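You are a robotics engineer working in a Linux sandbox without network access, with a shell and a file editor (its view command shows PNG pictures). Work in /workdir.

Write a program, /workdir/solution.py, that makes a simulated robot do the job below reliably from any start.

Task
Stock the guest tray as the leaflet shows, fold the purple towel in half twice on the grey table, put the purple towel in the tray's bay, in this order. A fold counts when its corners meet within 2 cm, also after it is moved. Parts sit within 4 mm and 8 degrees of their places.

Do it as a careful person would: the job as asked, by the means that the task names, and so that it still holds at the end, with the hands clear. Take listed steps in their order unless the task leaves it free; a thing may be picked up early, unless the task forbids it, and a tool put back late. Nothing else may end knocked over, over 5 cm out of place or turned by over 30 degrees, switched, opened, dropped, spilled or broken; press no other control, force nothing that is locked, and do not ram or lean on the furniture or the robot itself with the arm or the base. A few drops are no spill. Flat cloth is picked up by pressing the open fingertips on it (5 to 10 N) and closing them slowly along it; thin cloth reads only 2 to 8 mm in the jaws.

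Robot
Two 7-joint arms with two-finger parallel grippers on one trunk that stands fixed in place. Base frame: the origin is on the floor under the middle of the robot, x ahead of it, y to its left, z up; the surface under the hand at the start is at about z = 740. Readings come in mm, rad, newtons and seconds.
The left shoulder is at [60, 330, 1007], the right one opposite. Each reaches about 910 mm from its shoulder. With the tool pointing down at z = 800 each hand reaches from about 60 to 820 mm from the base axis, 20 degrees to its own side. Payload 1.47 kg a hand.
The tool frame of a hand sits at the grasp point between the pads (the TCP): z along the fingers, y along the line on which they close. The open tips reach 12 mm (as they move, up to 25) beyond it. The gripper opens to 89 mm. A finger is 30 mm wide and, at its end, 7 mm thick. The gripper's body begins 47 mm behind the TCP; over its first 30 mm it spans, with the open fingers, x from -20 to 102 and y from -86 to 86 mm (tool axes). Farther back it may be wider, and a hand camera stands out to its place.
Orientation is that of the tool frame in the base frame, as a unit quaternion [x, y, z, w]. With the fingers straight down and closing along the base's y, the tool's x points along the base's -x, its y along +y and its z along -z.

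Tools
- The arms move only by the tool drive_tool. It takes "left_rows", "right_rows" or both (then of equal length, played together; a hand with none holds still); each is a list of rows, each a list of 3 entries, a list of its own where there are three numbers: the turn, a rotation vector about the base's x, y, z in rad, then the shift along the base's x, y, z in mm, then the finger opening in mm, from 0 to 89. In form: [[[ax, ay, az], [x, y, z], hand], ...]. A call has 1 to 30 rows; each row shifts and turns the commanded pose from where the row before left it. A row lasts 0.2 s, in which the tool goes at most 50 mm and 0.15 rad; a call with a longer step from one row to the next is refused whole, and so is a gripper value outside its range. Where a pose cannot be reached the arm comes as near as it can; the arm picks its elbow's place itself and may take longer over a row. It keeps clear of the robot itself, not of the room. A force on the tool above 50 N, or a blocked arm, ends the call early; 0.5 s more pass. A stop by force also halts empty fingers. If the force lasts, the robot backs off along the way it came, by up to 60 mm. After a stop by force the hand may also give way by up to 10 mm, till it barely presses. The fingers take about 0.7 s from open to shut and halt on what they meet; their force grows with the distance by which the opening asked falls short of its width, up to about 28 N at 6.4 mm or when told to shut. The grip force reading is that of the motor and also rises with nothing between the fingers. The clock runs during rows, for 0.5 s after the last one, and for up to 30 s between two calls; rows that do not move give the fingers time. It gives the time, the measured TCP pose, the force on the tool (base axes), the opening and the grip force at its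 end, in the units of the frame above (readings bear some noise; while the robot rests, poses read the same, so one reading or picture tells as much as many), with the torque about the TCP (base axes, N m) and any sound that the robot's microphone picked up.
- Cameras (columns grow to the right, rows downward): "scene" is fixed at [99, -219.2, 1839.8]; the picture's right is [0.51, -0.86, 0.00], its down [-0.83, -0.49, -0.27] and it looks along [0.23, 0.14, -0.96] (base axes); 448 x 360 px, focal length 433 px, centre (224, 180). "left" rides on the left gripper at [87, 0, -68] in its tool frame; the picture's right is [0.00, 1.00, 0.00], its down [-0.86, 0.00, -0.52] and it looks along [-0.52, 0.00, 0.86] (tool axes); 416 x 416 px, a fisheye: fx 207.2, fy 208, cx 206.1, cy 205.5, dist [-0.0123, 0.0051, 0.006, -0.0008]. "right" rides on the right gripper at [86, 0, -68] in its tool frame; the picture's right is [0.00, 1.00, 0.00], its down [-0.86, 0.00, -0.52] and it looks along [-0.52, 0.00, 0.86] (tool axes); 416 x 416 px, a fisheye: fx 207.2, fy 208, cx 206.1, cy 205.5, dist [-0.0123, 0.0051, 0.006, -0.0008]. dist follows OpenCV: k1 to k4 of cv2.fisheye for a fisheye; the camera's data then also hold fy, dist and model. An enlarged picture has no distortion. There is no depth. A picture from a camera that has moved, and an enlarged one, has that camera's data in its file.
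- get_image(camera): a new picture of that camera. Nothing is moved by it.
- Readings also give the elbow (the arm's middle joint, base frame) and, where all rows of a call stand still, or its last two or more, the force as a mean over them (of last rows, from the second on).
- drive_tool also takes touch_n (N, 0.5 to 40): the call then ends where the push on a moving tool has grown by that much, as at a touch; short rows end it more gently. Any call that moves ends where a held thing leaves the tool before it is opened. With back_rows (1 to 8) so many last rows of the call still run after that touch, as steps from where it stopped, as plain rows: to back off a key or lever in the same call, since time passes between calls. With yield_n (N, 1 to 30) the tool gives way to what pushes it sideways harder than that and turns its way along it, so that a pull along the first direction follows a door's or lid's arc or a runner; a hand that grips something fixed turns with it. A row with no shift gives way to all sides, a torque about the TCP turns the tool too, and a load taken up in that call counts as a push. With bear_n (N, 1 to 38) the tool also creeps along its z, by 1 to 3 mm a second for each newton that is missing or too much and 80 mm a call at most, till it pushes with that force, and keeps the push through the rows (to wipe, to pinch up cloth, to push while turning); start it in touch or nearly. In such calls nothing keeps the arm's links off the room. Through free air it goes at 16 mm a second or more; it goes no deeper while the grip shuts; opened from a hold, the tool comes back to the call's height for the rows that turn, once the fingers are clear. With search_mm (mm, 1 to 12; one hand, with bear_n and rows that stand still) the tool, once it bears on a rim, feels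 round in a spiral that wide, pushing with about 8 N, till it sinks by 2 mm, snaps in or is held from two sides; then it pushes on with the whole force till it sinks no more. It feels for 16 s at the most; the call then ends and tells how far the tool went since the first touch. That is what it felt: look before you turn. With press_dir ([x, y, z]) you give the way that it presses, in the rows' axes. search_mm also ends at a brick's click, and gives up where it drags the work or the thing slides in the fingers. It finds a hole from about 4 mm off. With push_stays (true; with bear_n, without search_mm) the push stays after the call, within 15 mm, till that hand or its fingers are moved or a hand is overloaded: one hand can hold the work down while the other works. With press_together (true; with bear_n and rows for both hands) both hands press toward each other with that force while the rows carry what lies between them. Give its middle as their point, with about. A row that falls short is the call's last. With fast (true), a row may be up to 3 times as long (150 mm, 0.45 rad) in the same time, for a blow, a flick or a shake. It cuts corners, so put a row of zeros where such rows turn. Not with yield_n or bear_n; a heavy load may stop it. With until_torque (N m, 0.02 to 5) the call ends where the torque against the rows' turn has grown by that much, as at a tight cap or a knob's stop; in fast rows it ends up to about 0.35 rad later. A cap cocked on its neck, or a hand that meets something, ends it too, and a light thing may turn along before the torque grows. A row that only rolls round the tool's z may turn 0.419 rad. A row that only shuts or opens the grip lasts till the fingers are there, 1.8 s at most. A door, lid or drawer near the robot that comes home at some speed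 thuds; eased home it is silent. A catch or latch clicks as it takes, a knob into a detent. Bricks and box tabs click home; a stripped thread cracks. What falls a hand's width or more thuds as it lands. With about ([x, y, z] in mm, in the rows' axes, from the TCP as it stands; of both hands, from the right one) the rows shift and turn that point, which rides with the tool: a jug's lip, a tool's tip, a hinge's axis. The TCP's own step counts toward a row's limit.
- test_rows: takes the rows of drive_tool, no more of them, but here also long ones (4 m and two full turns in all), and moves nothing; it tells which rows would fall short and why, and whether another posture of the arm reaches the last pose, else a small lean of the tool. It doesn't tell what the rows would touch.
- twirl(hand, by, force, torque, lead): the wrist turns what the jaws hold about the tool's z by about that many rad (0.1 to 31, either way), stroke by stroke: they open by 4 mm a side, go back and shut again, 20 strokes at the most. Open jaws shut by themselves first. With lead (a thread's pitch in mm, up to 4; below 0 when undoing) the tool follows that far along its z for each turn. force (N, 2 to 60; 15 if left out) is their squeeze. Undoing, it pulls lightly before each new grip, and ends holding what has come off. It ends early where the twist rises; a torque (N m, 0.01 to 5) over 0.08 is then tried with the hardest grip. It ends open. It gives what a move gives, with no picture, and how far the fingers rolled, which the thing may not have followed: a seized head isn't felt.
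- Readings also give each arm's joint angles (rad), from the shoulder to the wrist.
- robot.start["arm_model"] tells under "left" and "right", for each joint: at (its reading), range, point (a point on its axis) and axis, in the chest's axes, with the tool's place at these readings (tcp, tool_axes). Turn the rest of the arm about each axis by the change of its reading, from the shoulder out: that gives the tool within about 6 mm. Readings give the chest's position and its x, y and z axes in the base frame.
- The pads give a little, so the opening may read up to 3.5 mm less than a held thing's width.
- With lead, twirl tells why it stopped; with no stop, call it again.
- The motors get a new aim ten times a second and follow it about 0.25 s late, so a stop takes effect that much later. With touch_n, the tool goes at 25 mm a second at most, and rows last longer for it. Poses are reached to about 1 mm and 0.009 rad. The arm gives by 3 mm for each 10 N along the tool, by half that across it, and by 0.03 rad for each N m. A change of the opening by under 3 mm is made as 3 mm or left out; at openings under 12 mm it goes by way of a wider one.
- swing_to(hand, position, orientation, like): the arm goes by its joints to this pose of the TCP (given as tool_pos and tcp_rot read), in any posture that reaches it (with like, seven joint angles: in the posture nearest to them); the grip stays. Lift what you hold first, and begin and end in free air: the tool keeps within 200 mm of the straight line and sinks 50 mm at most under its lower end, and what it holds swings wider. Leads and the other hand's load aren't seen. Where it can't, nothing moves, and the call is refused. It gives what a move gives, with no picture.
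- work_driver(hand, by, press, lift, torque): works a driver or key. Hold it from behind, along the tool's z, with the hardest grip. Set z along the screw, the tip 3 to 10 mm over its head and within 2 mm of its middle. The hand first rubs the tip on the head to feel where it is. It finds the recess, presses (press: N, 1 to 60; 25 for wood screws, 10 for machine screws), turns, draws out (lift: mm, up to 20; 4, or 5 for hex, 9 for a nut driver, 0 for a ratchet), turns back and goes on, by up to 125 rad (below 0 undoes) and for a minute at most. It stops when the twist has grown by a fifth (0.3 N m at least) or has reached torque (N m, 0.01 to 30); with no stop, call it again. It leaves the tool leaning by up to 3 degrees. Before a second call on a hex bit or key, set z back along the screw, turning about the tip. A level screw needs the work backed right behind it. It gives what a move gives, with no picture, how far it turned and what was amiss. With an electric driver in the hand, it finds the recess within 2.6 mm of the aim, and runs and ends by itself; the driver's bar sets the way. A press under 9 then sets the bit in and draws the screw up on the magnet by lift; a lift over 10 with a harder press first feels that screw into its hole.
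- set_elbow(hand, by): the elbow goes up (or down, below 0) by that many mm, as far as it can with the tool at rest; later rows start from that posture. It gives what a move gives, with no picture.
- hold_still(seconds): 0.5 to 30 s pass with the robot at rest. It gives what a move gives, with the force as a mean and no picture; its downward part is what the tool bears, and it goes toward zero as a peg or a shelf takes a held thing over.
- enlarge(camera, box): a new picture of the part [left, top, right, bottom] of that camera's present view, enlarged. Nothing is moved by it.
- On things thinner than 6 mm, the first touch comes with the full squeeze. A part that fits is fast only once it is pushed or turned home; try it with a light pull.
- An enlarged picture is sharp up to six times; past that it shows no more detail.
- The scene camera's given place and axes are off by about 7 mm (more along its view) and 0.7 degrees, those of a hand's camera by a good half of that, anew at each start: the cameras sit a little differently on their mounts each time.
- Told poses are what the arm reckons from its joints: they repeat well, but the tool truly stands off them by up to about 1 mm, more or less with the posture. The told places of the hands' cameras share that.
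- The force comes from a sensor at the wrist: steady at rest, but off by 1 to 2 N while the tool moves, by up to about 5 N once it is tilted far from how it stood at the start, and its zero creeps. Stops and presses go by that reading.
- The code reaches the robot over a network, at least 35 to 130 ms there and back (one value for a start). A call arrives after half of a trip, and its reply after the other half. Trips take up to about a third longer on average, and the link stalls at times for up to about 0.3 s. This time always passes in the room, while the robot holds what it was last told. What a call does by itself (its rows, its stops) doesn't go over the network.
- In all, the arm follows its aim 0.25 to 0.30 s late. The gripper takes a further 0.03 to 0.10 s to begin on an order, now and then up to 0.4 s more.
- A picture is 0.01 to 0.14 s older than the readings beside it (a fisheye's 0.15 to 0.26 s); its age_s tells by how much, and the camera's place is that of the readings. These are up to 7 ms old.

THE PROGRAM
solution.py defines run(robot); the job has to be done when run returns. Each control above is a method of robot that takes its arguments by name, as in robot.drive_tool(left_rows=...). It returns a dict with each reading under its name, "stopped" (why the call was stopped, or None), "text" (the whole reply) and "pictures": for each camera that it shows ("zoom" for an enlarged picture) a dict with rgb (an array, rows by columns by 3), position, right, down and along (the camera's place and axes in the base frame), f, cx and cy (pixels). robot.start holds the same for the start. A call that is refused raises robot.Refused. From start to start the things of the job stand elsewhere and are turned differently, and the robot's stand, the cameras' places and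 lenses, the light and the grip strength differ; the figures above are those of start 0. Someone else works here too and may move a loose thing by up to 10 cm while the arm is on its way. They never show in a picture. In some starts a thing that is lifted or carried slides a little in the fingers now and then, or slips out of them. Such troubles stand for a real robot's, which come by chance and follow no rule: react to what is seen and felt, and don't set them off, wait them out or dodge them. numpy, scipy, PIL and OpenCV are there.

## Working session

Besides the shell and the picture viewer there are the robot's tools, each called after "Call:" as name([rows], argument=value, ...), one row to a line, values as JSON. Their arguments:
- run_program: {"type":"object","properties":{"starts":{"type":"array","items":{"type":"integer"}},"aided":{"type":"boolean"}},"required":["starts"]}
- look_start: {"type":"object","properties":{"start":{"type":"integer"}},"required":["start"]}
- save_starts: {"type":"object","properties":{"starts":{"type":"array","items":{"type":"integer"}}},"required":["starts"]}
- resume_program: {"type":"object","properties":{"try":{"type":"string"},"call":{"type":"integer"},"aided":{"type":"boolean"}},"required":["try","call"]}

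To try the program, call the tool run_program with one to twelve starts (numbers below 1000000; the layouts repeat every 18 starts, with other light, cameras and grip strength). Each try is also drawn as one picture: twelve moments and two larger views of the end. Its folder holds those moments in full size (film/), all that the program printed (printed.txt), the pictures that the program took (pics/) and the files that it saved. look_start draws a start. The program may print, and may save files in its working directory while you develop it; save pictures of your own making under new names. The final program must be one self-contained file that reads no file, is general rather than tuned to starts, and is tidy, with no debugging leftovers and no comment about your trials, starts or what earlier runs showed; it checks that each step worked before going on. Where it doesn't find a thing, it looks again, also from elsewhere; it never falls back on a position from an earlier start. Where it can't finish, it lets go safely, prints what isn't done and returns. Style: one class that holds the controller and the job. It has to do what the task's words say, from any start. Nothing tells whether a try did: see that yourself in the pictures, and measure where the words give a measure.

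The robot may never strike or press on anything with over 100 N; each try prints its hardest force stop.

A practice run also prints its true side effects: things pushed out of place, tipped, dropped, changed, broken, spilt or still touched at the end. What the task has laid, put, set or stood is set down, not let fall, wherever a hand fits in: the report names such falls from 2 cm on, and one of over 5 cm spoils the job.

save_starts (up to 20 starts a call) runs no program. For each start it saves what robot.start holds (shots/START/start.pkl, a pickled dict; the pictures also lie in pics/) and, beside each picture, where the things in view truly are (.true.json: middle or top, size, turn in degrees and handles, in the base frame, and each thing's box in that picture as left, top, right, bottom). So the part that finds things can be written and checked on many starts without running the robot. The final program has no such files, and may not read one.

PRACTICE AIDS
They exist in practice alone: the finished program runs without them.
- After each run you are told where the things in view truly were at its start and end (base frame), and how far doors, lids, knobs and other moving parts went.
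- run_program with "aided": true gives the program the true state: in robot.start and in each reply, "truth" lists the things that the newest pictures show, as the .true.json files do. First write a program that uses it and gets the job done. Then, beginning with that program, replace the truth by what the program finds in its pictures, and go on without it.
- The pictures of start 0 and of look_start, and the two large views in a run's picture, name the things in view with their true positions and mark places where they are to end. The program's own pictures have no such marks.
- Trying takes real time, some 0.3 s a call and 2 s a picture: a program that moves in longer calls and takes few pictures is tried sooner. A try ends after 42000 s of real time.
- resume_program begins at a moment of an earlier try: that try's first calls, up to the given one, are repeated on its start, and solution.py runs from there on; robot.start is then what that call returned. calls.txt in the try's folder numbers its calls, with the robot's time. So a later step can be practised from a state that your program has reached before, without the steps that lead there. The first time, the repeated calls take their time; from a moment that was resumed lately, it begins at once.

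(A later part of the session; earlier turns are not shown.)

```bash
cd /workdir && ls && wc -l src/* && cat src/f_job.py
```

```text
__pycache__
build.sh
dev
exp1.py
lg.sh
mk.py
mont.py
pics
runs
shots
show.sh
solution.py
src
src_v1
src_v2
src_v3
start0
v
  140 src/a_geometry.py
   66 src/b_models.py
  196 src/c_vision.py
  276 src/d_find.py
  214 src/d_plan.py
   47 src/e_cloth.py
  598 src/f_job.py
 1537 total


# --------------------------------------------------------------------------------------------- job

class GuestTrayJob:
    """Controls the robot and does the job. A step that goes wrong raises RuntimeError."""

    def __init__(self, robot):
        self.robot = robot
        self.reading = dict(robot.start)
        self.openings = dict.fromkeys(HANDS, 89.0)
        self.cameras = {hand: SimpleNamespace(correction=np.eye(4), grey=None, lens=None) for hand in HANDS}
        self.things = {}
        self.seats = {}
        self.seated = set()
        self.brink = None
        self.load = None
        self.troubles = (RuntimeError, robot.Refused)

    def work(self):
        steps = [("look over the table", self.prepare), ("stock the tray", self.stock_tray),
                 ("fold the towel", self.fold_towel), ("put the towel in the bay", self.stow_towel)]
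        try:
            while steps:
                steps[0][1]()
                steps.pop(0)
        except self.troubles as trouble:
            print(f"Not done: {', '.join(name for name, _ in steps)} ({trouble}).")
        for hand in HANDS:
            try:
                self.let_go(hand)
                self.park(hand)
            except self.troubles as trouble:
                print(f"The {hand} hand is not parked ({trouble}).")

    # ------------------------------------------------------------------------------------- moving

    def pose(self, hand):
        return frame(self.reading[hand + "_tool_pos"], Rotation.from_quat(self.reading[hand + "_tcp_rot"]).as_matrix())

    def width(self, hand):
        return self.reading[hand + "_gripper_width"]

    def is_at(self, hand, pose, slack=4):
        now = self.pose(hand)
        return np.linalg.norm((now - pose)[:3, 3]) < slack and np.linalg.norm(turn_between(now, pose)) < slack / 80

    def is_tucked(self):
        """Whether the left elbow leans inward, away from the wall beside it."""
        arm = turn(UP * bearing("left", self.pose("left")[:3, 3]))
        return (self.reading["left_elbow"] - SHOULDERS["left"]) @ arm[:, 1] < -45

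    def rows(self, paths, opening=None, step=45, swing=0.14):
        """Rows that lead the tools together through their lists of poses."""
        rows, last = {hand: [] for hand in paths}, {hand: self.pose(hand) for hand in paths}
        for index, poses in enumerate(zip(*paths.values())):
            moves = [(turn_between(last[hand], pose), (pose - last[hand])[:3, 3]) for hand, pose in zip(paths, poses)]
            count = 1 + int((np.linalg.norm(moves, axis=2) / [swing, step]).max())
            for hand, pose, move in zip(paths, poses, moves):
                grip = self.openings[hand] if opening is None else opening[index] if np.ndim(opening) else opening
                rows[hand] += [[*(np.array(move) / count).tolist(), float(grip)]] * count
                last[hand] = pose
        return rows

    def drive(self, paths, opening=None, step=45, awaited="as much as was asked", **options):
        """Play paths; tells whether an awaited stop, such as a touch, ended them."""
        rows = self.rows(paths, opening, step)
        for first in range(0, len(next(iter(rows.values()))), 30):
            chunks = {hand: each[first:first + 30] for hand, each in rows.items()}
            self.reading = self.robot.drive_tool(**{hand + "_rows": each for hand, each in chunks.items()}, **options)
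            self.openings.update({hand: each[-1][2] for hand, each in chunks.items()})
            if self.reading["stopped"]:
                if awaited in self.reading["stopped"]:
                    return True
                raise RuntimeError(self.reading["stopped"])
        return False

    def set_grip(self, hand, opening):
        self.drive({hand: [self.pose(hand)] * 2}, opening)

    def swing(self, hand, pose):
        """Go to a pose in free air by the joints, into the arm's handiest posture."""
        side, tuck = (1, 0.8) if hand == "left" else (-1, 0.4)
        like = np.array([-side * bearing(hand, pose[:3, 3]) - tuck, -0.4, tuck, 2.3, 0.15, 1.2,
                         side * posture(hand, pose)[1]])
        self.reading = self.robot.swing_to(hand=hand, position=pose[:3, 3].tolist(), like=like.tolist(),
                                           orientation=Rotation.from_matrix(pose[:3, :3]).as_quat().tolist())
        if self.reading["stopped"]:
            raise RuntimeError(self.reading["stopped"])

    def travel(self, hand, end, opening=None):
        """Go to a pose, passing over everything unless it is close by."""
        load = self.load if self.load and self.load.hand == hand else None
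        if hand == "left" and not self.is_tucked():
            self.drive({hand: [shifted(raised(self.pose(hand), load), UP * 30)]}, opening)
            self.swing(hand, self.pose(hand))
        path = [end] if self.is_at(hand, end, 25) else route(hand, self.pose(hand), end, load)
        self.drive({hand: path[:-1] + [shifted(end, UP * 6), end, end]}, opening)
        if not self.is_at(hand, end):
            self.drive({hand: [raised(self.pose(hand), load)]})
            self.swing(hand, shifted(raised(end, load), UP * 50))
            self.drive({hand: [end, end]})
        if not self.is_at(hand, end):
            raise RuntimeError(f"the {hand} arm falls short")

    def station(self, x, y, angle, z):
        """A pose above the table, with room left between the arm and the wall."""
        limit = self.things["walls"].pose[1, 3] - 130 if "walls" in self.things else 300
        return pointing_down((x, min(y, limit), z), np.radians(angle))

    def park(self, hand):
        pose = self.station(*PARKING[hand], 1040)
        if not self.is_at(hand, pose, 30):
            self.travel(hand, pose, 89)

    def use(self, hand):
        """Get the other hand out of this one's way."""
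        self.park(HANDS[hand == "left"])

    def let_go(self, hand):
        """Set down what a hand still holds, open it and lift it clear."""
        if self.openings[hand] < self.width(hand) - 2:
            pose = self.pose(hand)
            self.drive({hand: [shifted(pose, UP * min(0, TABLE + 27 - pose[2, 3]))]}, step=3, touch_n=3)
            self.set_grip(hand, min(89, self.width(hand) + 12))
        self.load = None if self.load and self.load.hand == hand else self.load
        self.drive({hand: [raised(self.pose(hand))]}, step=25)

    def can_do(self, plan, poses):
        """Whether the arm reaches some poses in turn and keeps off the leaflet, the walls and the other hand."""
        path, last = [], self.pose(plan.hand)
        for pose in poses:
            path, last = path + route(plan.hand, last, pose, plan), pose
        points = np.concatenate([np.r_[outward(pose, gripper_points(50)), forearm_points(pose)] for pose in path])
        rows = self.rows({plan.hand: path}, step=999, swing=9)[plan.hand]
        other = self.pose(HANDS[plan.hand == "left"])
        return (gaps(points, [self.things["leaflet"], self.things["walls"]]).min() > 0
                and np.linalg.norm((points - other[:3, 3])[:, :2], axis=1).min() > 70
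                and "every row is in reach" in self.robot.test_rows(**{plan.hand + "_rows": rows})["text"])

    # ------------------------------------------------------------------------------------ looking

    def look(self, hand, thing=None, margin=15):
        """A wide view from a hand, or one enlarged round a thing."""
        camera, tool = self.cameras[hand], self.pose(hand)
        if thing is None:
            reply = self.robot.get_image(camera=hand)
        else:
            pixels = project(SimpleNamespace(**{**vars(camera.lens), "tool": tool}),
                             outward(thing.pose, box_corners(thing.shape.half + [margin, margin, 0])))
            half = np.clip(np.ptp(pixels, axis=0).max() / 2, 36, 150)
            middle = np.clip((pixels.min(0) + pixels.max(0)) / 2, half, len(camera.lens.room) - half)
            reply = self.robot.enlarge(camera=hand, box=[int(edge) for edge in (*(middle - half), *(middle + half))])
        view = make_view(next(iter(reply["pictures"].values())), camera, tool, self.width(hand))
        camera.lens = camera.lens or view
        if self.load and self.load.name == "bundle":
            view.room *= cv2.dilate(colour_map(view, "towel"), np.ones((9, 9))) < 0.5
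        return view

    def others(self, name):
        return [thing for thing in self.things.values() if thing.name != name]

    def note(self, thing):
        """Take note of where a thing is; what sits in the tray goes with it."""
        if thing.name == "tray" and self.seated:
            move = thing.pose @ inverse(self.things["tray"].pose)
            for name in self.seated:
                self.things[name].pose = move @ self.things[name].pose
        self.things[thing.name] = thing

    def survey(self):
        """Wide views of the whole table, by hand."""
        views = {hand: [] for hand in HANDS}
        for hand in HANDS:
            self.travel(hand, self.station(*SURVEY[hand][0], 935), 89)
        for stations in zip(*SURVEY.values()):
            ends = [self.station(*station, 935) for station in stations]
            self.drive({hand: glide(hand, self.pose(hand), end, 3) + [end] for hand, end in zip(HANDS, ends)}, 89)
            for hand in HANDS:
                views[hand].append(self.look(hand))
        return views

    def look_around(self, hand, place):
        """Wide views of a place from three sides."""
        offset = place[:2] - SHOULDERS[hand][:2]
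        x, y = SHOULDERS[hand][:2] + unit(offset) * np.clip(np.linalg.norm(offset), 300, 600)
        views = []
        for swivel in np.array([80, 0, -80]) * (1 if posture(hand, self.pose(hand))[1] > 0 else -1):
            pose = self.station(min(x, 500), y, np.degrees(heading(offset)) + swivel, 950)
            self.travel(hand, raised(pose, self.load), None if self.load else 89)
            views.append(self.look(hand))
        return views

    def search(self, name, hand):
        """Find a thing again: round where it was, and failing that all over the table."""
        place, others = self.things[name].pose[:3, 3], self.others(name)
        skip = [] if name == "tray" else [self.things["tray"]]
        self.use(hand)
        views = self.look_around(hand, place)
        thing = find(name, views, (place[:2], 170), others, skip)
        unmoved = (refit_resting if name in PARTS else refit)(name, self.things[name].pose, views, others)
        thing = unmoved if unmoved.rating > (thing.rating if thing else SURE) else thing
        if not thing and not self.load:
            views = sum(self.survey().values(), [])
            thing = find(name, views, TABLE_ZONE, others, skip) or find(name, views, TABLE_ZONE, others)
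        if not thing:
            raise RuntimeError(f"the {name} is not to be seen")
        self.note(thing)

    def prepare(self):
        """Bring the arms into a handy posture, true the cameras and find everything."""
        self.swing("right", pointing_down((400, -380, 1000), 0))
        self.swing("left", pointing_down((400, 290, 1000), -np.pi / 2))
        self.note(find_walls([self.look("left")]))
        views = self.survey()
        for hand in HANDS:
            calibrate_on_fingers(views[hand])
        everywhere = views["left"] + views["right"]
        self.note(find_walls(views["left"]))
        for name in ("tray", *ROUND, "soap", "dish", "rack", "board"):
            hand, zone = ("right", TRAY_ZONE) if name == "tray" else ("left", PARTS_ZONE)
            others = self.others(name)
            skip = [thing for thing in others if thing.name == "tray"]
            thing = find(name, views[hand], zone, others, skip) or find(name, everywhere, TABLE_ZONE, others, skip)
            self.things[name] = thing or make_thing(name, frame([*zone[0], TABLE]))
            if not thing:
                self.search(name, hand)
        for hand, names in (("right", ["tray"]), ("left", [*ROUND, "soap", "rack"])):
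            fit([self.things[name] for name in names], views[hand], list(self.things.values()), (2, 1.5, 1),
                LEVEL_DOUBT if hand == "right" else FREE_DOUBT, camera=self.cameras[hand])
        self.note(find_leaflet(everywhere, self.things["tray"]))
        self.brink = find_brink(everywhere)
        self.seats = find_seats(self.things["tray"], views["right"])
        self.note(find_towel(everywhere, 6) or make_thing("towel", frame([*TABLE_ZONE[0], TABLE])))
        for name in PARTS:
            thing = refit_resting(name, self.things[name].pose, views["left"], self.others(name))
            if thing.rating > SURE:
                self.note(thing)

    # ----------------------------------------------------------------------------------- stocking

    def stock_tray(self):
        for _ in range(3):
            for name in PARTS:
                self.stock(name)
            self.inspect()
            if self.seated == set(PARTS):
                return
        raise RuntimeError(f"out of place: {', '.join(set(PARTS) - self.seated)}")

    def stock(self, name):
        """Bring a part into its seat, by way of a free spot where the right hand can't do it at once."""
        last, hand, moving = "it does not sit right", "right", name
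        for _ in range(9):
            if name in self.seated:
                return
            try:
                plan = self.plan(name, True) or self.plan(self.nearest_loose(name), False)
                if not plan:
                    raise RuntimeError("no way to take it")
                hand, moving = plan.hand, plan.name
                if self.pick(plan):
                    if not (plan.direct and self.put(True)):
                        self.put(False)
                    self.check(hand, moving)
            except self.troubles as trouble:
                last = trouble
                self.let_go(hand)
                self.search(moving, hand)
        if name not in self.seated:
            raise RuntimeError(f"the {name} is not in its place: {last}")

    def inspect(self):
        """Look at the stocked tray from three sides, strike off what has left its seat and give the views."""
        self.use("right")
        views = self.look_around("right", self.things["tray"].pose[:3, 3])
        tray = refit("tray", self.things["tray"].pose, views, self.others("tray"))
        if tray.rating > SURE:
            self.note(tray)
        for name in ("soap", *ROUND):
            thing = refit_expected(name, self.seat(name), views, self.others(name), [np.eye(4)])
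            if thing.rating < SURE or (misfit(name, thing.pose, self.seat(name)) > (4.5, 7, 0.16)).any():
                self.seated.discard(name)
< truncated lines 311-350 >
...ive({hand: [shifted(backed(take, 20), UP * 20)]})
        if self.drive({hand: [backed(take, 20), take]}, step=4, touch_n=5) and not self.is_at(hand, take):
            raise RuntimeError(f"the fingers met something at the {name}")
        self.set_grip(hand, plan.width - 10)
        if abs(self.width(hand) - plan.width + 1) > 4:
            raise RuntimeError(f"the {name} is not between the fingers")
        self.load, self.seated = plan, self.seated - {name}
        self.drive({hand: [shifted(self.pose(hand), UP * 25)]}, step=12)
        return True

    def measure_load(self, with_tray):
        """See how the held part sits in the fingers and, from the same place, where the tray is."""
        load, tool = self.load, self.pose(self.load.hand)
        guess = make_thing(load.name, tool @ load.hold)
        views = [self.look(load.hand, guess, 25)]
        slides = [tool @ frame(UP * down, turn([0, pitch, 0])) @ inverse(tool)
                  for down, pitch in ((0, 0), (7, 0), (3, 0.2), (3, -0.2))]
        thing = refit_expected(load.name, guess.pose, views, self.others(load.name), slides,
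                               doubt=(5, 0.6, 5, 0.02, 0.2, 0.02), axes=tool[:3, :3])
        if thing.rating < SURE:
            raise RuntimeError(f"the {load.name} does not show in the hand")
        self.note(thing)
        load.hold = inverse(tool) @ thing.pose
        if with_tray:
            self.measure_tray(load.hand, "deck", views)

    def measure_tray(self, hand, outline, views):
        """See from here where the tray is; if that is in doubt, look from elsewhere too."""
        here, views = self.pose(hand), views + [self.look(hand)]
        seen = refit(outline, self.things["tray"].pose, views, self.others("tray"))
        if seen.rating < 0.5:
            self.search("tray", hand)
            self.travel(hand, here)
            seen = refit(outline, self.things["tray"].pose, views, self.others("tray"))
        if seen.rating > SURE:
            self.note(SimpleNamespace(**{**vars(self.things["tray"]), "pose": seen.pose, "rating": seen.rating}))

    def put(self, direct):
        """Lower the held part into its seat, or else at a free spot; tells whether it went down."""
        load, name, hand = self.load, self.load.name, self.load.hand
        entry = 18 if direct and name in ("rack", *ROUND) else 6
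        for _ in range(6):
            load.take, others = self.pose(hand), self.others(name)
            plan = next((plan for place in ([self.seat(name)] if direct else free_spots(name, others))
                         for plan in placings(load, place, others, direct)[:6] if self.can_do(plan, [plan.put])), None)
            if not plan:
                break
            self.travel(hand, shifted(plan.put, UP * (entry + 14)))
            self.measure_load(direct)
            goal = nearest_turn(name, self.seat(name) if direct else plan.goal, self.things[name].pose)
            sideways, _, angle = misfit(name, self.things[name].pose, goal)
            if sideways < 5 and angle < 0.12 and self.lower(goal, entry, direct):
                return True
        if not direct:
            raise RuntimeError(f"no room to set the {name} down")
        return False

    def lower(self, goal, entry, direct):
        """Line the held part up over a goal, lower it until it touches and let go if it is down."""
        load, hand = self.load, self.load.hand
        put = goal @ inverse(load.hold)
        tips = outward(put, gripper_points(round(load.width)))[:, 2].min()
        drop = max(0, TABLE + TIP_FLOOR.get(load.name, 0) * direct - tips)
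        above = shifted(put, UP * (entry + 5))
        for _ in range(2):
            if not self.is_at(hand, above, 0.8):
                self.drive({hand: [above, above]}, step=10)
        self.drive({hand: [shifted(put, UP * (drop or -2 - 4 * (not direct)))]}, step=1.5, touch_n=3.5)
        limit = put[2, 3] + drop + (3 if direct and load.name == "dish" else 7)
        if direct and load.name in ("dish", *ROUND) and self.pose(hand)[2, 3] > limit:
            self.feel(hand)
        if self.pose(hand)[2, 3] > limit:
            self.drive({hand: [above]}, step=10)
            return False
        self.set_grip(hand, load.width + 8)
        self.load, self.things[load.name].pose = None, goal
        self.drive({hand: [backed(self.pose(hand), 20), shifted(backed(self.pose(hand), 20), UP * 40)]}, step=15)
        return True

    def feel(self, hand):
        """Feel round for the hole on whose rim the held part bears."""
        self.reading = self.robot.drive_tool(**{hand + "_rows": self.rows({hand: [self.pose(hand)] * 2})[hand]},
                                             bear_n=8, search_mm=4, press_dir=[0, 0, -1])

    def check(self, hand, name):
        """Look at a part that was set down, and whether it sits in its seat."""
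        self.set_grip(hand, 89)
        views = [self.look(hand, self.things[name], 25)]
        pose = self.things[name].pose
        tilts = [pose @ frame(UP * 4, turn(lean)) @ inverse(pose)
                 for lean in ([0, 0, 0], [0.2, 0, 0], [-0.2, 0, 0], [0, 0.15, 0], [0, -0.15, 0])]
        thing = refit_expected(name, pose, views, self.others(name), tilts)
        if thing.rating < SURE:
            raise RuntimeError(f"the {name} is not where it was set down")
        self.note(thing)
        if (misfit(name, thing.pose, self.seat(name)) < (3, 3.5, 0.11)).all():
            self.seated.add(name)

    # -------------------------------------------------------------------------------------- towel

    def look_at_towel(self):
        """Find the towel from both sides, and tell how many times it is folded."""
        for _ in range(3):
            pose = self.things["towel"].pose
            x, y = np.clip(pose[:2, 3], (340, -250), (500, 200))
            for hand, side in sorted(zip(HANDS, (1, -1)), key=lambda pair: pair[1] * (self.pose(pair[0])[1, 3] - y)):
                self.travel(hand, self.station(x, y + 105 * side, 90 * side, 935), 89)
            views = [self.look(hand) for hand in HANDS]
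            towel = find_towel(views, 5) or find_towel(sum(self.survey().values(), []), 5)
            if not towel:
                raise RuntimeError("the towel is not to be seen")
            shares = towel.size / (2 * SHAPES["towel"].half[:2])
            folds = int((shares < 0.75).sum())
            self.note(find_towel(views, 5 + 4 * folds) or towel)
            if np.linalg.norm((towel.pose - pose)[:2, 3]) < 40:
                break
        return folds

    def fold_towel(self):
        last = "it does not lie right"
        for _ in range(9):
            try:
                folds = self.look_at_towel()
                if folds == 2:
                    return
                if folds == 1:
                    self.fold_left()
                elif not self.arrange_towel():
                    self.fold_near()
            except self.troubles as trouble:
                last = trouble
                for hand in HANDS:
                    self.let_go(hand)
        raise RuntimeError(f"the towel is not folded: {last}")

    def arrange_towel(self):
        """Slide the flat towel to where there is room to fold it; tells whether that was needed."""
        towel, others = self.things["towel"], self.others("towel")
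        spot = towel_spot(towel, others, self.brink)
        if spot is None:
            return False
        way = inward(towel.pose, spot[:3, 3])[:2]
        lead = way / max(15, np.abs(way).max()) * (towel.size / 2 - 60)
        point, move = outward(towel.pose, [*lead, 9 + fingertip(50)]), spot @ inverse(towel.pose)
        options = [(hand, pointing_down(point, yaw)) for hand in HANDS for yaw in np.arange(4) * np.pi / 2]
        hand, start = min(options, key=lambda option: sum(
            strain(option[0], pose) + crowding(pose, 50, others) for pose in (option[1], move @ option[1])))
        self.use(hand)
        self.travel(hand, start, 50)
        self.drive({hand: [start] * 4 + [move @ start] * 2}, step=8, bear_n=4)
        self.drive({hand: [shifted(self.pose(hand), UP * 40)]}, step=20)
        towel.pose = spot
        return True

    def fingertip_place(self, hand, direction):
        """Where the fingertip is that is foremost along a direction."""
        pose, width = self.pose(hand), self.width(hand)
        return outward(pose, [0, np.sign(pose[:3, 1] @ direction) * width / 2, fingertip(width)])

    def pinch(self, grips, direction, reach, lean, layers):
        """Press on the towel at some reach inside an edge, and sweep that edge up into the jaws.

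        grips gives for each hand its place and its camera's side.
        """
        opening = (reach + 10) / np.cos(lean)
        height = max(THICKNESS[layers], 6 + opening * np.sin(lean))
        openings = [opening] * 6 + [*np.linspace(opening, 5 + 3 * layers, 9)]
        paths = {hand: [pinching(at_height(place, height), direction, side, lean, each) for each in openings]
                 for hand, (place, side) in grips.items()}
        for hand, path in paths.items():
            self.travel(hand, shifted(path[0], UP * 50), opening)
        self.drive({hand: path[:2] for hand, path in paths.items()}, step=20)
        views = [self.look(hand) for hand in grips]
        if towel_misfit(self.things["towel"], views, THICKNESS[layers] + 5) > 40 + 60 * len(views):
            raise RuntimeError("the towel has moved")
        self.drive({hand: path + path[-1:] * 2 for hand, path in paths.items()}, openings + [0, 0], bear_n=7)
        self.check_hold(grips, layers)

    def check_hold(self, hands, layers):
        if min(self.width(hand) for hand in hands) < 2.2 * layers:
            raise RuntimeError("the towel is not between the fingers")

    def release(self, sides, direction, lean, opening, floor):
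        """Open the jaws backward from their foremost fingers, above a floor, and lift them off the towel."""
        paths = {}
        openings = np.linspace(max(self.width(hand) for hand in sides), opening, 7)[1:]
        for hand, side in sides.items():
            tip = self.fingertip_place(hand, direction)
            paths[hand] = [pinching([*tip[:2], max(tip[2], TABLE + floor + (each + 7) * np.sin(lean))],
                                    direction, side, lean, each) for each in openings]
        if self.drive(paths, openings, awaited="left the tool"):
            self.drive({hand: path[-1:] * 3 for hand, path in paths.items()}, opening, step=15)
        self.load = None
        self.drive({hand: [shifted(self.pose(hand), UP * 90)] for hand in sides}, step=25)

    def turn_over(self, ends, direction, leans, rise):
        """Lead the pinched edge in an arc to where each hand's end and camera's side are given."""
        paths = {}
        for hand, (end, side) in ends.items():
            start = backed(self.pose(hand), -fingertip(0))[:3, 3]
            paths[hand] = [pinching(start + (end - start) * (1 - np.cos(angle)) / 2 + UP * rise * np.sin(angle),
                                    direction, side, np.interp(angle, (0, np.pi), leans))
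                           for angle in np.linspace(0, np.pi, 11)[1:]]
        self.drive(paths, step=30)

    def fold_near(self):
        """Lay the far edge on the near one, with both hands."""
        towel = self.things["towel"]
        near_left, near_right, far_right, far_left = towel.corners
        ahead, left = towel.pose[:3, 0], towel.pose[:3, 1]
        self.pinch({"left": (far_left - 25 * left - 35 * ahead, -1),
                    "right": (far_right + 25 * left - 35 * ahead, 1)}, -ahead, 35, 0, 1)
        self.turn_over({"left": (at_height(near_left - 15 * left + 43 * ahead, 17), -1),
                        "right": (at_height(near_right + 35 * left + 43 * ahead, 17), 1)}, -ahead, (0, -0.1), 95)
        self.check_hold(HANDS, 1)
        self.release({"left": 1, "right": -1}, ahead, 0.1, 47, 7)
        towel.pose = shifted(towel.pose, -ahead * towel.size[0] / 4)

    def fold_left(self):
        """Lay the right edge on the left one."""
        towel = self.things["towel"]
        near_left, near_right, far_right, far_left = towel.corners
        ahead, left = towel.pose[:3, 0], towel.pose[:3, 1]
        width = (near_left + far_left - near_right - far_right) @ left / 2
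        edge = outward(towel.pose, [inward(towel.pose, towel.corners)[:2, 0].mean() + 75, -width / 2, 0])
        self.use("right")
        self.pinch({"right": (edge + 48 * left, -1)}, left, 48, 0.1, 2)
        self.turn_over({"right": (at_height(edge + (width - 49) * left - 3 * ahead, 30), -1)}, left, (0.1, -0.3), 70)
        self.check_hold(["right"], 2)
        self.release({"right": 1}, -left, 0.3, 68, 14)
        towel.pose = shifted(towel.pose, left * width / 4)

    def stow_towel(self):
        last = "it does not lie in the bay"
        for _ in range(3):
            try:
                self.carry_towel()
            except self.troubles as trouble:
                last = trouble
                self.let_go("right")
            towel = find_towel(self.inspect(), 22)
            off = np.abs(inward(self.things["tray"].pose, towel.pose[:3, 3]) - BAY)[:2] if towel else np.inf
            if np.all(off < (45, 55)):
                self.note(towel)
                return self.stock_tray() if self.seated != set(PARTS) else None
            if np.all(off < 110):
                break
            self.fold_towel()
        raise RuntimeError(f"the towel is not stowed: {last}")

    def carry_towel(self):
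        """Take the folded towel by its spine, near the corners, and draw it into the bay over the outer wall."""
        towel, hand, reach, lean = self.things["towel"], "right", CARRY["reach"], CARRY["lean"]
        left, place = towel.pose[:3, 1], outward(towel.pose, [*((CARRY["s"], reach) - towel.size / 2), 0])
        bundle = SimpleNamespace(name="bundle", hand=hand, hold=frame(UP * 90))
        self.use(hand)

        def poses(side):
            return [pinching(at_height(place, 30), left, side, lean), *laying(self.things["tray"], side)]
        sides = sorted((-1, 1), key=lambda side: sum(strain(hand, pose) for pose in poses(side)))
        side = next((side for side in sides if self.can_do(bundle, [*poses(side)[:2], poses(side)[-1]])), sides[0])
        self.pinch({hand: (place, side)}, left, reach, lean, 4)
        self.load = bundle
        self.drive({hand: [shifted(self.pose(hand), left * out + UP * up) for out, up in LIFTING]}, step=20)
        self.travel(hand, raised(laying(self.things["tray"], side)[0], bundle))
        self.check_hold([hand], 4)
        self.measure_tray(hand, "tray", [])
        self.lay(hand, laying(self.things["tray"], side))
        self.release({hand: side}, unit(np.cross(self.pose(hand)[:3, 0], UP)) * side, CARRY["last"], CARRY["open"], 8)

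    def lay(self, hand, path):
        self.drive({hand: path}, step=20)


def run(robot):
    GuestTrayJob(robot).work()
```

```bash
cd /workdir && cat src/e_cloth.py src/d_plan.py
```

```text
# The room that the hands need between the flat towel and other things.
TOWEL_ROOM = {"board": 12, "tray": 30, "leaflet": 30}
# How high the towel may lie, by its number of layers.
THICKNESS = {1: 9, 2: 17, 4: 32}
# Steps toward its open edge and upward that lift the folded towel without dragging it.
LIFTING = ((16, 27), (34, 55), (44, 120))
CARRY = dict(s=31, reach=64, lean=0.25, last=0.15, open=60,
             way=((-152, -10, 140, 0.55), (-152, -10, 82, 0.55), (-118, -20, 72, 0.45), (-88, -32, 55, 0.3), (-63, -45, 35, 0.2), (-47, -54, 23, 0.15)))


def towel_lack(pose, things, brink):
    """How much room the flat towel lacks at a pose, for the fingers at its edges and the cameras beside it."""
    length, width, _ = 2 * SHAPES["towel"].half
    edges = outward(pose, along(rim(length, width, 4), 20)[0])
    cameras = outward(pose, ground_grid((0, 0), (length / 2 - 13, width / 2 + 87), 20, 70).reshape(-1, 3))
    lacks = [brink + 2 - edges[:, 0], 5 - gaps(cameras, things)]
    lacks += [TOWEL_ROOM.get(thing.name, 30) - gaps(edges, [thing]) for thing in things]
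    return np.linalg.norm(np.maximum(np.concatenate(lacks), 0), 4)


def towel_spot(towel, things, brink):
    """Where the flat towel should lie to be folded, or None if it lies well enough."""
    sides = [thing for thing in things if thing.name != "leaflet"]
    spot = min((frame((brink + 6 + towel.shape.half[0], y, TABLE)) for y in range(-300, 300, 4)),
               key=lambda pose: towel_lack(pose, sides, brink) + abs((pose - towel.pose)[1, 3]) / 40)
    return spot if towel_lack(towel.pose, things, brink) > towel_lack(spot, things, brink) + 7 else None


def pinching(tip, direction, side, lean, opening=0):
    """The tool pose that has a fingertip at a point, the other finger being behind it along a direction.

    The fingers lean into that direction, and the camera stands out to its left (side 1) or right (-1).
    """
    tool = pointing_down(tip, heading(direction) + side * np.pi / 2, np.cross(direction, UP) * lean)
    return shifted(backed(tool, fingertip(opening)), -opening / 2 * (direction * np.cos(lean) + UP * np.sin(lean)))


def laying(tray, side):
    """Tool poses that draw the hanging towel over the tray's outer wall, which combs its layers out straight."""
    return [pinching(outward(tray.pose, tip), tray.pose[:3, :3] @ turn(UP * -yaw) @ [-1, 0, 0], side, CARRY["last"])
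            for *tip, yaw in CARRY["way"]]


def at_height(point, height):
    return np.array([*point[:2], TABLE + height])


# ---------------------------------------------------------------------------------------- planning

SHOULDERS = {"left": np.array([60.0, 330, 1007]), "right": np.array([60.0, -330, 1007])}
# Where the tools wait and where they look over the table from, and which way their cameras stand out.
PARKING = {"left": (300, 480, 60), "right": (340, -540, 0)}
SURVEY = {"left": ((400, 330, -90), (363, 400, 0), (363, 230, 0), (363, 60, 0), (400, 140, 90), (400, 350, 90)),
          "right": ((440, -150, 90), (430, -340, 90), (400, -400, 0), (430, -480, -90), (430, -300, -90),
                    (450, -100, -90))}
PARTS_ZONE = ((410, 240), (230, 400))
TRAY_ZONE = ((430, -400), (260, 340))
TABLE_ZONE = ((430, -20), (260, 660))
# How far below its top a flat part is gripped.
GRIP_DEPTH = {"dish": 10, "rack": 5.5, "soap": 16}
# The height above the table that the fingertips keep over the rim round a flat part's seat.
TIP_FLOOR = {"dish": 26, "rack": 38.5, "soap": 38.5}
# The height above which nothing stands but the leaflet.
CLEAR = TABLE + 108


def pointing_down(position, camera_heading, lean=(0, 0, 0)):
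    return frame(position, turn(lean) @ turn(UP * camera_heading) @ np.diag([1.0, -1, -1]))


def bearing(hand, position):
    return heading(position - SHOULDERS[hand])


def posture(hand, pose):
    """A tool's lean, and its swivel, which is 0 when the camera points away from the shoulder."""
    lean = arc_between(-UP, pose[:3, 2])
    return lean, wrap(heading(turn(-lean) @ pose[:3, 0]) - bearing(hand, pose[:3, 3]))


def glide(hand, start, end, count):
    """Poses on a straight line, turning the way round that the wrist allows."""
    (lean, swivel), (last_lean, last_swivel) = posture(hand, start), posture(hand, end)
    poses = []
    for share in np.linspace(0, 1, count + 1)[1:]:
        position = start[:3, 3] + share * (end - start)[:3, 3]
        poses.append(pointing_down(position, bearing(hand, position) + swivel + share * (last_swivel - swivel),
                                   lean + share * (last_lean - lean)))
    return poses


def backed(pose, by):
    return pose @ frame(UP * -by)


def strain(hand, pose):
    """How awkward a tool pose is for an arm; infinite if it is plainly out of reach."""
    lean, swivel = posture(hand, pose)
    wrist = backed(pose, 250)[:3, 3] - SHOULDERS[hand]
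    reach = np.hypot(*wrist[:2])
    if abs(swivel) > 2.75 or reach > 690 or np.linalg.norm(lean) > 1.3:
        return np.inf
    leaning_in = max(0, pose[:2, 2] @ wrist[:2] / reach)
    return ((swivel / 2.4) ** 4 + np.linalg.norm(lean) + 3 * lean @ lean + (max(0, reach - 620) / 50) ** 2
            + leaning_in * max(0, 450 - reach) / 25)


@lru_cache(None)
def gripper_points(opening):
    blocks = gripper_blocks(opening)
    return np.concatenate([surface_points(blocks[:4], 36), surface_points(blocks[4:], 16)])


def forearm_points(pose):
    """How far to either side the forearm may bulge out above a tool."""
    return backed(pose, 250)[:3, 3] + [[0, 125, 50], [0, -125, 50]]


def gaps(points, things):
    """The distance from each point to the nearest thing, as far as it is under 50 mm."""
    nearest = np.full(len(points), 50.0)
    for thing in things:
        local = inward(thing.pose, points)
        near = (np.abs(local) < thing.shape.half + 50).all(1)
        nearest[near] = np.minimum(nearest[near], distance(thing.shape.blocks, local[near]))
    return nearest


def crowding(pose, opening, things):
    """How little room the gripper has at a pose; infinite if it would touch something."""
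    local = gripper_points(round(opening))
    points, allowance = outward(pose, local), 5 * (local[:, 2] < -20)
    if gaps(forearm_points(pose), things).min() < 0:
        return np.inf
    floor = np.minimum(points[:, 2] - TABLE, gaps(points, [thing for thing in things if thing.name in GROUNDS]))
    side = (gaps(points, [thing for thing in things if thing.name not in GROUNDS]) - allowance / 2).min()
    if (floor - allowance).min() < 1 or side < 1.5:
        return np.inf
    return 4 * max(0, 1 - side / 14) ** 2


def grip(point, closing, down, pitch, width, depth):
    """A tool pose, pitched about its closing line, whose fingers shut on a width and reach past a point."""
    approach = turn(closing * pitch) @ down
    reach = (depth - 15 * abs(np.sin(pitch))) / np.cos(pitch)
    rotation = np.c_[np.cross(closing, approach), closing, approach]
    return frame(point + approach * (reach - fingertip(width)), rotation)


def grips(thing):
    """Ways to take a part as it lies: the tool's pose, the width met and how poor the hold is."""
    pose, half, found = thing.pose, thing.shape.half, []
    if thing.name in FLAT:
        for axis, way, aside, pitch, share in product((1, 0), (1, -1), (0, 9, -9), (0, 0.2, -0.2), (1, 0.7)):
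            point, width = outward(pose, UP * half[2]) + aside * pose[:3, 1 - axis], 2 * half[axis]
            if width < 76:
                take = grip(point, way * pose[:3, axis], -pose[:3, 2], pitch, width, share * GRIP_DEPTH[thing.name])
                found.append((take, width, 0.08 * abs(aside) + 8 * abs(pitch) + 8 * (1 - share)))
    elif pose[2, 2] > 0.7:
        point, width = outward(pose, UP * (26 if thing.name == "mug" else 14)), 2 * half[0]
        for yaw, pitch in product(np.radians(np.arange(0, 360, 15)), (0, 0.4, -0.4)):
            closing = unit(np.cross(pose[:3, 2], turn(UP * yaw)[0]))
            found.append((grip(point, closing, -pose[:3, 2], pitch, width, 11 + 12 * abs(pitch)), width, 0))
    else:
        point, width = outward(pose, UP * 8), 2 * half[0]
        for pitch, way in product((-0.35, 0, 0.35, 0.6, 0.8, 1.0), (1, -1)):
            closing = way * unit(np.cross(UP, pose[:3, 2]))
            found.append((grip(point, closing, -UP, way * pitch, width, min(half[0] - 3.5, 20)), width, 0))
    return found


def turns_of(name, pose, alike=True):
    """A pose turned about its upright; if alike, only as the part's symmetry makes it look the same."""
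    step = 180 if alike and name in FLAT else 15
    return [pose @ frame(rotation=turn(UP * yaw)) for yaw in np.radians(np.arange(0, 360, step))]


def nearest_turn(name, goal, pose):
    """Of the poses that a part's symmetry makes the same as a goal, the one nearest to a pose."""
    if name in FLAT:
        return min(turns_of(name, goal), key=lambda each: np.linalg.norm(turn_between(pose, each)))
    return frame(goal[:3, 3], turn(arc_between(pose[:3, 2], goal[:3, 2])) @ pose[:3, :3])


def misfit(name, pose, goal):
    """How far a part is from a goal, sideways, in height and in angle, its symmetry set aside."""
    error = (pose - goal)[:3, 3]
    angle = np.linalg.norm(turn_between(pose, nearest_turn(name, goal, pose)))
    return np.array([np.hypot(*error[:2]), abs(error[2]), angle])


def free_spots(name, things):
    """A few standing poses for a part on clear ground that both hands reach, the best first."""
    half = SHAPES[name].half
    under = circle(np.hypot(*half[:2]) + 4, TABLE + 15)
    standing = [thing for thing in things if thing.name not in ("board", "towel")]
    rated, spots = [], []
    for x, y in product(range(330, 511, 15), range(-150, 261, 15)):
        heights = ground_height(under + [x, y, 0], things) - TABLE
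        room = gaps(under + [x, y, 0], standing).min()
        reach = max(np.hypot(x - shoulder[0], y - shoulder[1]) for shoulder in SHOULDERS.values())
        if np.ptp(heights) < (5 if name in FLAT else 1) and heights.max() < 10 and room > 10 and reach < 660:
            cost = (np.ptp(heights) / 2 + (heights.max() == 4) * (1 if name in FLAT else 3) + (50 - room) / 10
                    + np.hypot(x - 390, y - 60) / 120)
            rated.append((cost, (x, y, TABLE + heights.max() + half[2])))
    for _, place in sorted(rated):
        if len(spots) < 4 and all(np.linalg.norm(spot[:3, 3] - place) > 50 for spot in spots):
            spots.append(frame(place))
    return spots


def placings(plan, place, others, direct):
    """Ways to set down in its seat, or at a free spot, what a hand holds as planned, the best first.

    A round part that is held too squarely from the side to be stood up is laid down again.
    """
    options, goals, extra = [], turns_of(plan.name, place, direct), 0 if direct else 4
    if direct and plan.name in FLAT:
        others = [other for other in others if other.name not in FLAT]
    if not direct and plan.name in ROUND and plan.hold[2, 2] > -0.3:
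        lying = levelled(plan.name, frame(place[:3, 3], pointing_down(UP, 0)[:3, :3] @ plan.hold[:3, :3]), others)
        goals, extra = [frame(lying[:3, 3], goal[:3, :3] @ lying[:3, :3]) for goal in goals], 14
    for goal in sorted(goals, key=lambda goal: strain(plan.hand, goal @ inverse(plan.hold)))[:16]:
        put = goal @ inverse(plan.hold)
        cost = strain(plan.hand, put) + 0.15 * abs(posture(plan.hand, put)[1] - posture(plan.hand, plan.take)[1])
        if np.isfinite(cost):
            cost += crowding(shifted(put, UP * 3), plan.width + 8, others)
        if np.isfinite(cost):
            cost += plan.cost + extra
            options.append(SimpleNamespace(**{**vars(plan), "cost": cost, "goal": goal, "put": put, "direct": direct}))
    return sorted(options, key=lambda option: option.cost)


def takings(hand, thing, others):
    """Ways for a hand to take a part, the best first."""
    options, grounds = [], [other for other in others if other.name in GROUNDS]
    for take, width, cost in grips(thing):
        cost += strain(hand, take)
        if np.isfinite(cost):
            cost, slack = min((cost + crowding(take, width + slack, others) + (16 - slack) / 6, slack)
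                              for slack in (16, 10))
        if np.isfinite(cost) and np.isfinite(crowding(shifted(take, UP), width, grounds)):
            options.append(SimpleNamespace(name=thing.name, hand=hand, cost=cost, take=take, width=width,
                                           opening=width + slack, hold=inverse(take) @ thing.pose))
    return sorted(options, key=lambda option: option.cost)


def raised(pose, plan=None):
    """A tool pose, lifted if need be until the gripper and what it holds pass over everything."""
    points = gripper_points(50)
    if plan:
        points = np.r_[points, outward(plan.hold, box_corners(SHAPES[plan.name].half))]
    return shifted(pose, UP * max(0, CLEAR - outward(pose, points)[:, 2].min()))


def route(hand, start, end, plan=None):
    """Poses that lead up, across and down from one pose to another."""
    across = glide(hand, raised(start, plan), raised(end, plan), 5)
    return [raised(pose, plan) for pose in (start, *across)] + [end]
```

```bash
cd /workdir && sed -n 236,325p src/f_job.py
```

```text
            thing = refit_resting(name, self.things[name].pose, views["left"], self.others(name))
            if thing.rating > SURE:
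                self.note(thing)

    # ----------------------------------------------------------------------------------- stocking

    def stock_tray(self):
        for _ in range(3):
            for name in PARTS:
                self.stock(name)
            self.inspect()
            if self.seated == set(PARTS):
                return
        raise RuntimeError(f"out of place: {', '.join(set(PARTS) - self.seated)}")

    def stock(self, name):
        """Bring a part into its seat, by way of a free spot where the right hand can't do it at once."""
        last, hand, moving = "it does not sit right", "right", name
        for _ in range(9):
            if name in self.seated:
                return
            try:
                plan = self.plan(name, True) or self.plan(self.nearest_loose(name), False)
                if not plan:
                    raise RuntimeError("no way to take it")
                hand, moving = plan.hand, plan.name
                if self.pick(plan):
                    if not (plan.direct and self.put(True)):
                        self.put(False)
                    self.check(hand, moving)
            except self.troubles as trouble:
                last = trouble
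                self.let_go(hand)
                self.search(moving, hand)
        if name not in self.seated:
            raise RuntimeError(f"the {name} is not in its place: {last}")

    def inspect(self):
        """Look at the stocked tray from three sides, strike off what has left its seat and give the views."""
        self.use("right")
        views = self.look_around("right", self.things["tray"].pose[:3, 3])
        tray = refit("tray", self.things["tray"].pose, views, self.others("tray"))
        if tray.rating > SURE:
            self.note(tray)
        for name in ("soap", *ROUND):
            thing = refit_expected(name, self.seat(name), views, self.others(name), [np.eye(4)])
            if thing.rating < SURE or (misfit(name, thing.pose, self.seat(name)) > (4.5, 7, 0.16)).any():
                self.seated.discard(name)
        for name in set(PARTS) - self.seated:
            self.search(name, "right")
        return views

    def seat(self, name):
        return self.things["tray"].pose @ self.seats[name]

    def nearest_loose(self, name):
        return min((other for other in PARTS if other != name and other not in self.seated), default=name,
                   key=lambda other: np.linalg.norm((self.things[other].pose - self.things[name].pose)[:2, 3]))

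    def plan(self, name, to_seat):
        """The best way to take a part and to set it down in its seat or at a free spot, or None."""
        others = self.others(name)
        takes = [take for hand in HANDS for take in takings(hand, self.things[name], others)[:10]]
        plans = [plan for take in takes if to_seat and take.hand == "right"
                 for plan in placings(take, self.seat(name), others, True)[:2]]
        for spot in free_spots(name, others) or [None]:
            if spot is not None:
                plans += [plan for take in takes for plan in placings(take, spot, others, False)[:1]]
            for plan in sorted(plans, key=lambda plan: plan.cost)[:20]:
                self.use(plan.hand)
                if self.can_do(plan, [plan.take, plan.put]):
                    return plan
            plans = []
        return None

    def pick(self, plan):
        """Take a part after a close look; tells whether it still lay as the plan supposed."""
        hand, name = plan.hand, plan.name
        self.travel(hand, shifted(backed(plan.take, 20), UP * 40), plan.opening)
        before = self.things[name]
        thing = refit_resting(name, before.pose, [self.look(hand, before)], self.others(name))
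        if thing.rating < SURE:
            raise RuntimeError(f"the {name} is gone")
        self.note(thing)
        take = nearest_turn(name, thing.pose, before.pose) @ inverse(plan.hold)
        if (misfit(name, thing.pose, before.pose) > (6, 6, 0.14)).any():
            return False
        self.drive({hand: [shifted(backed(take, 20), UP * 20)]})
        if self.drive({hand: [backed(take, 20), take]}, step=4, touch_n=5) and not self.is_at(hand, take):
            raise RuntimeError(f"the fingers met something at the {name}")
```

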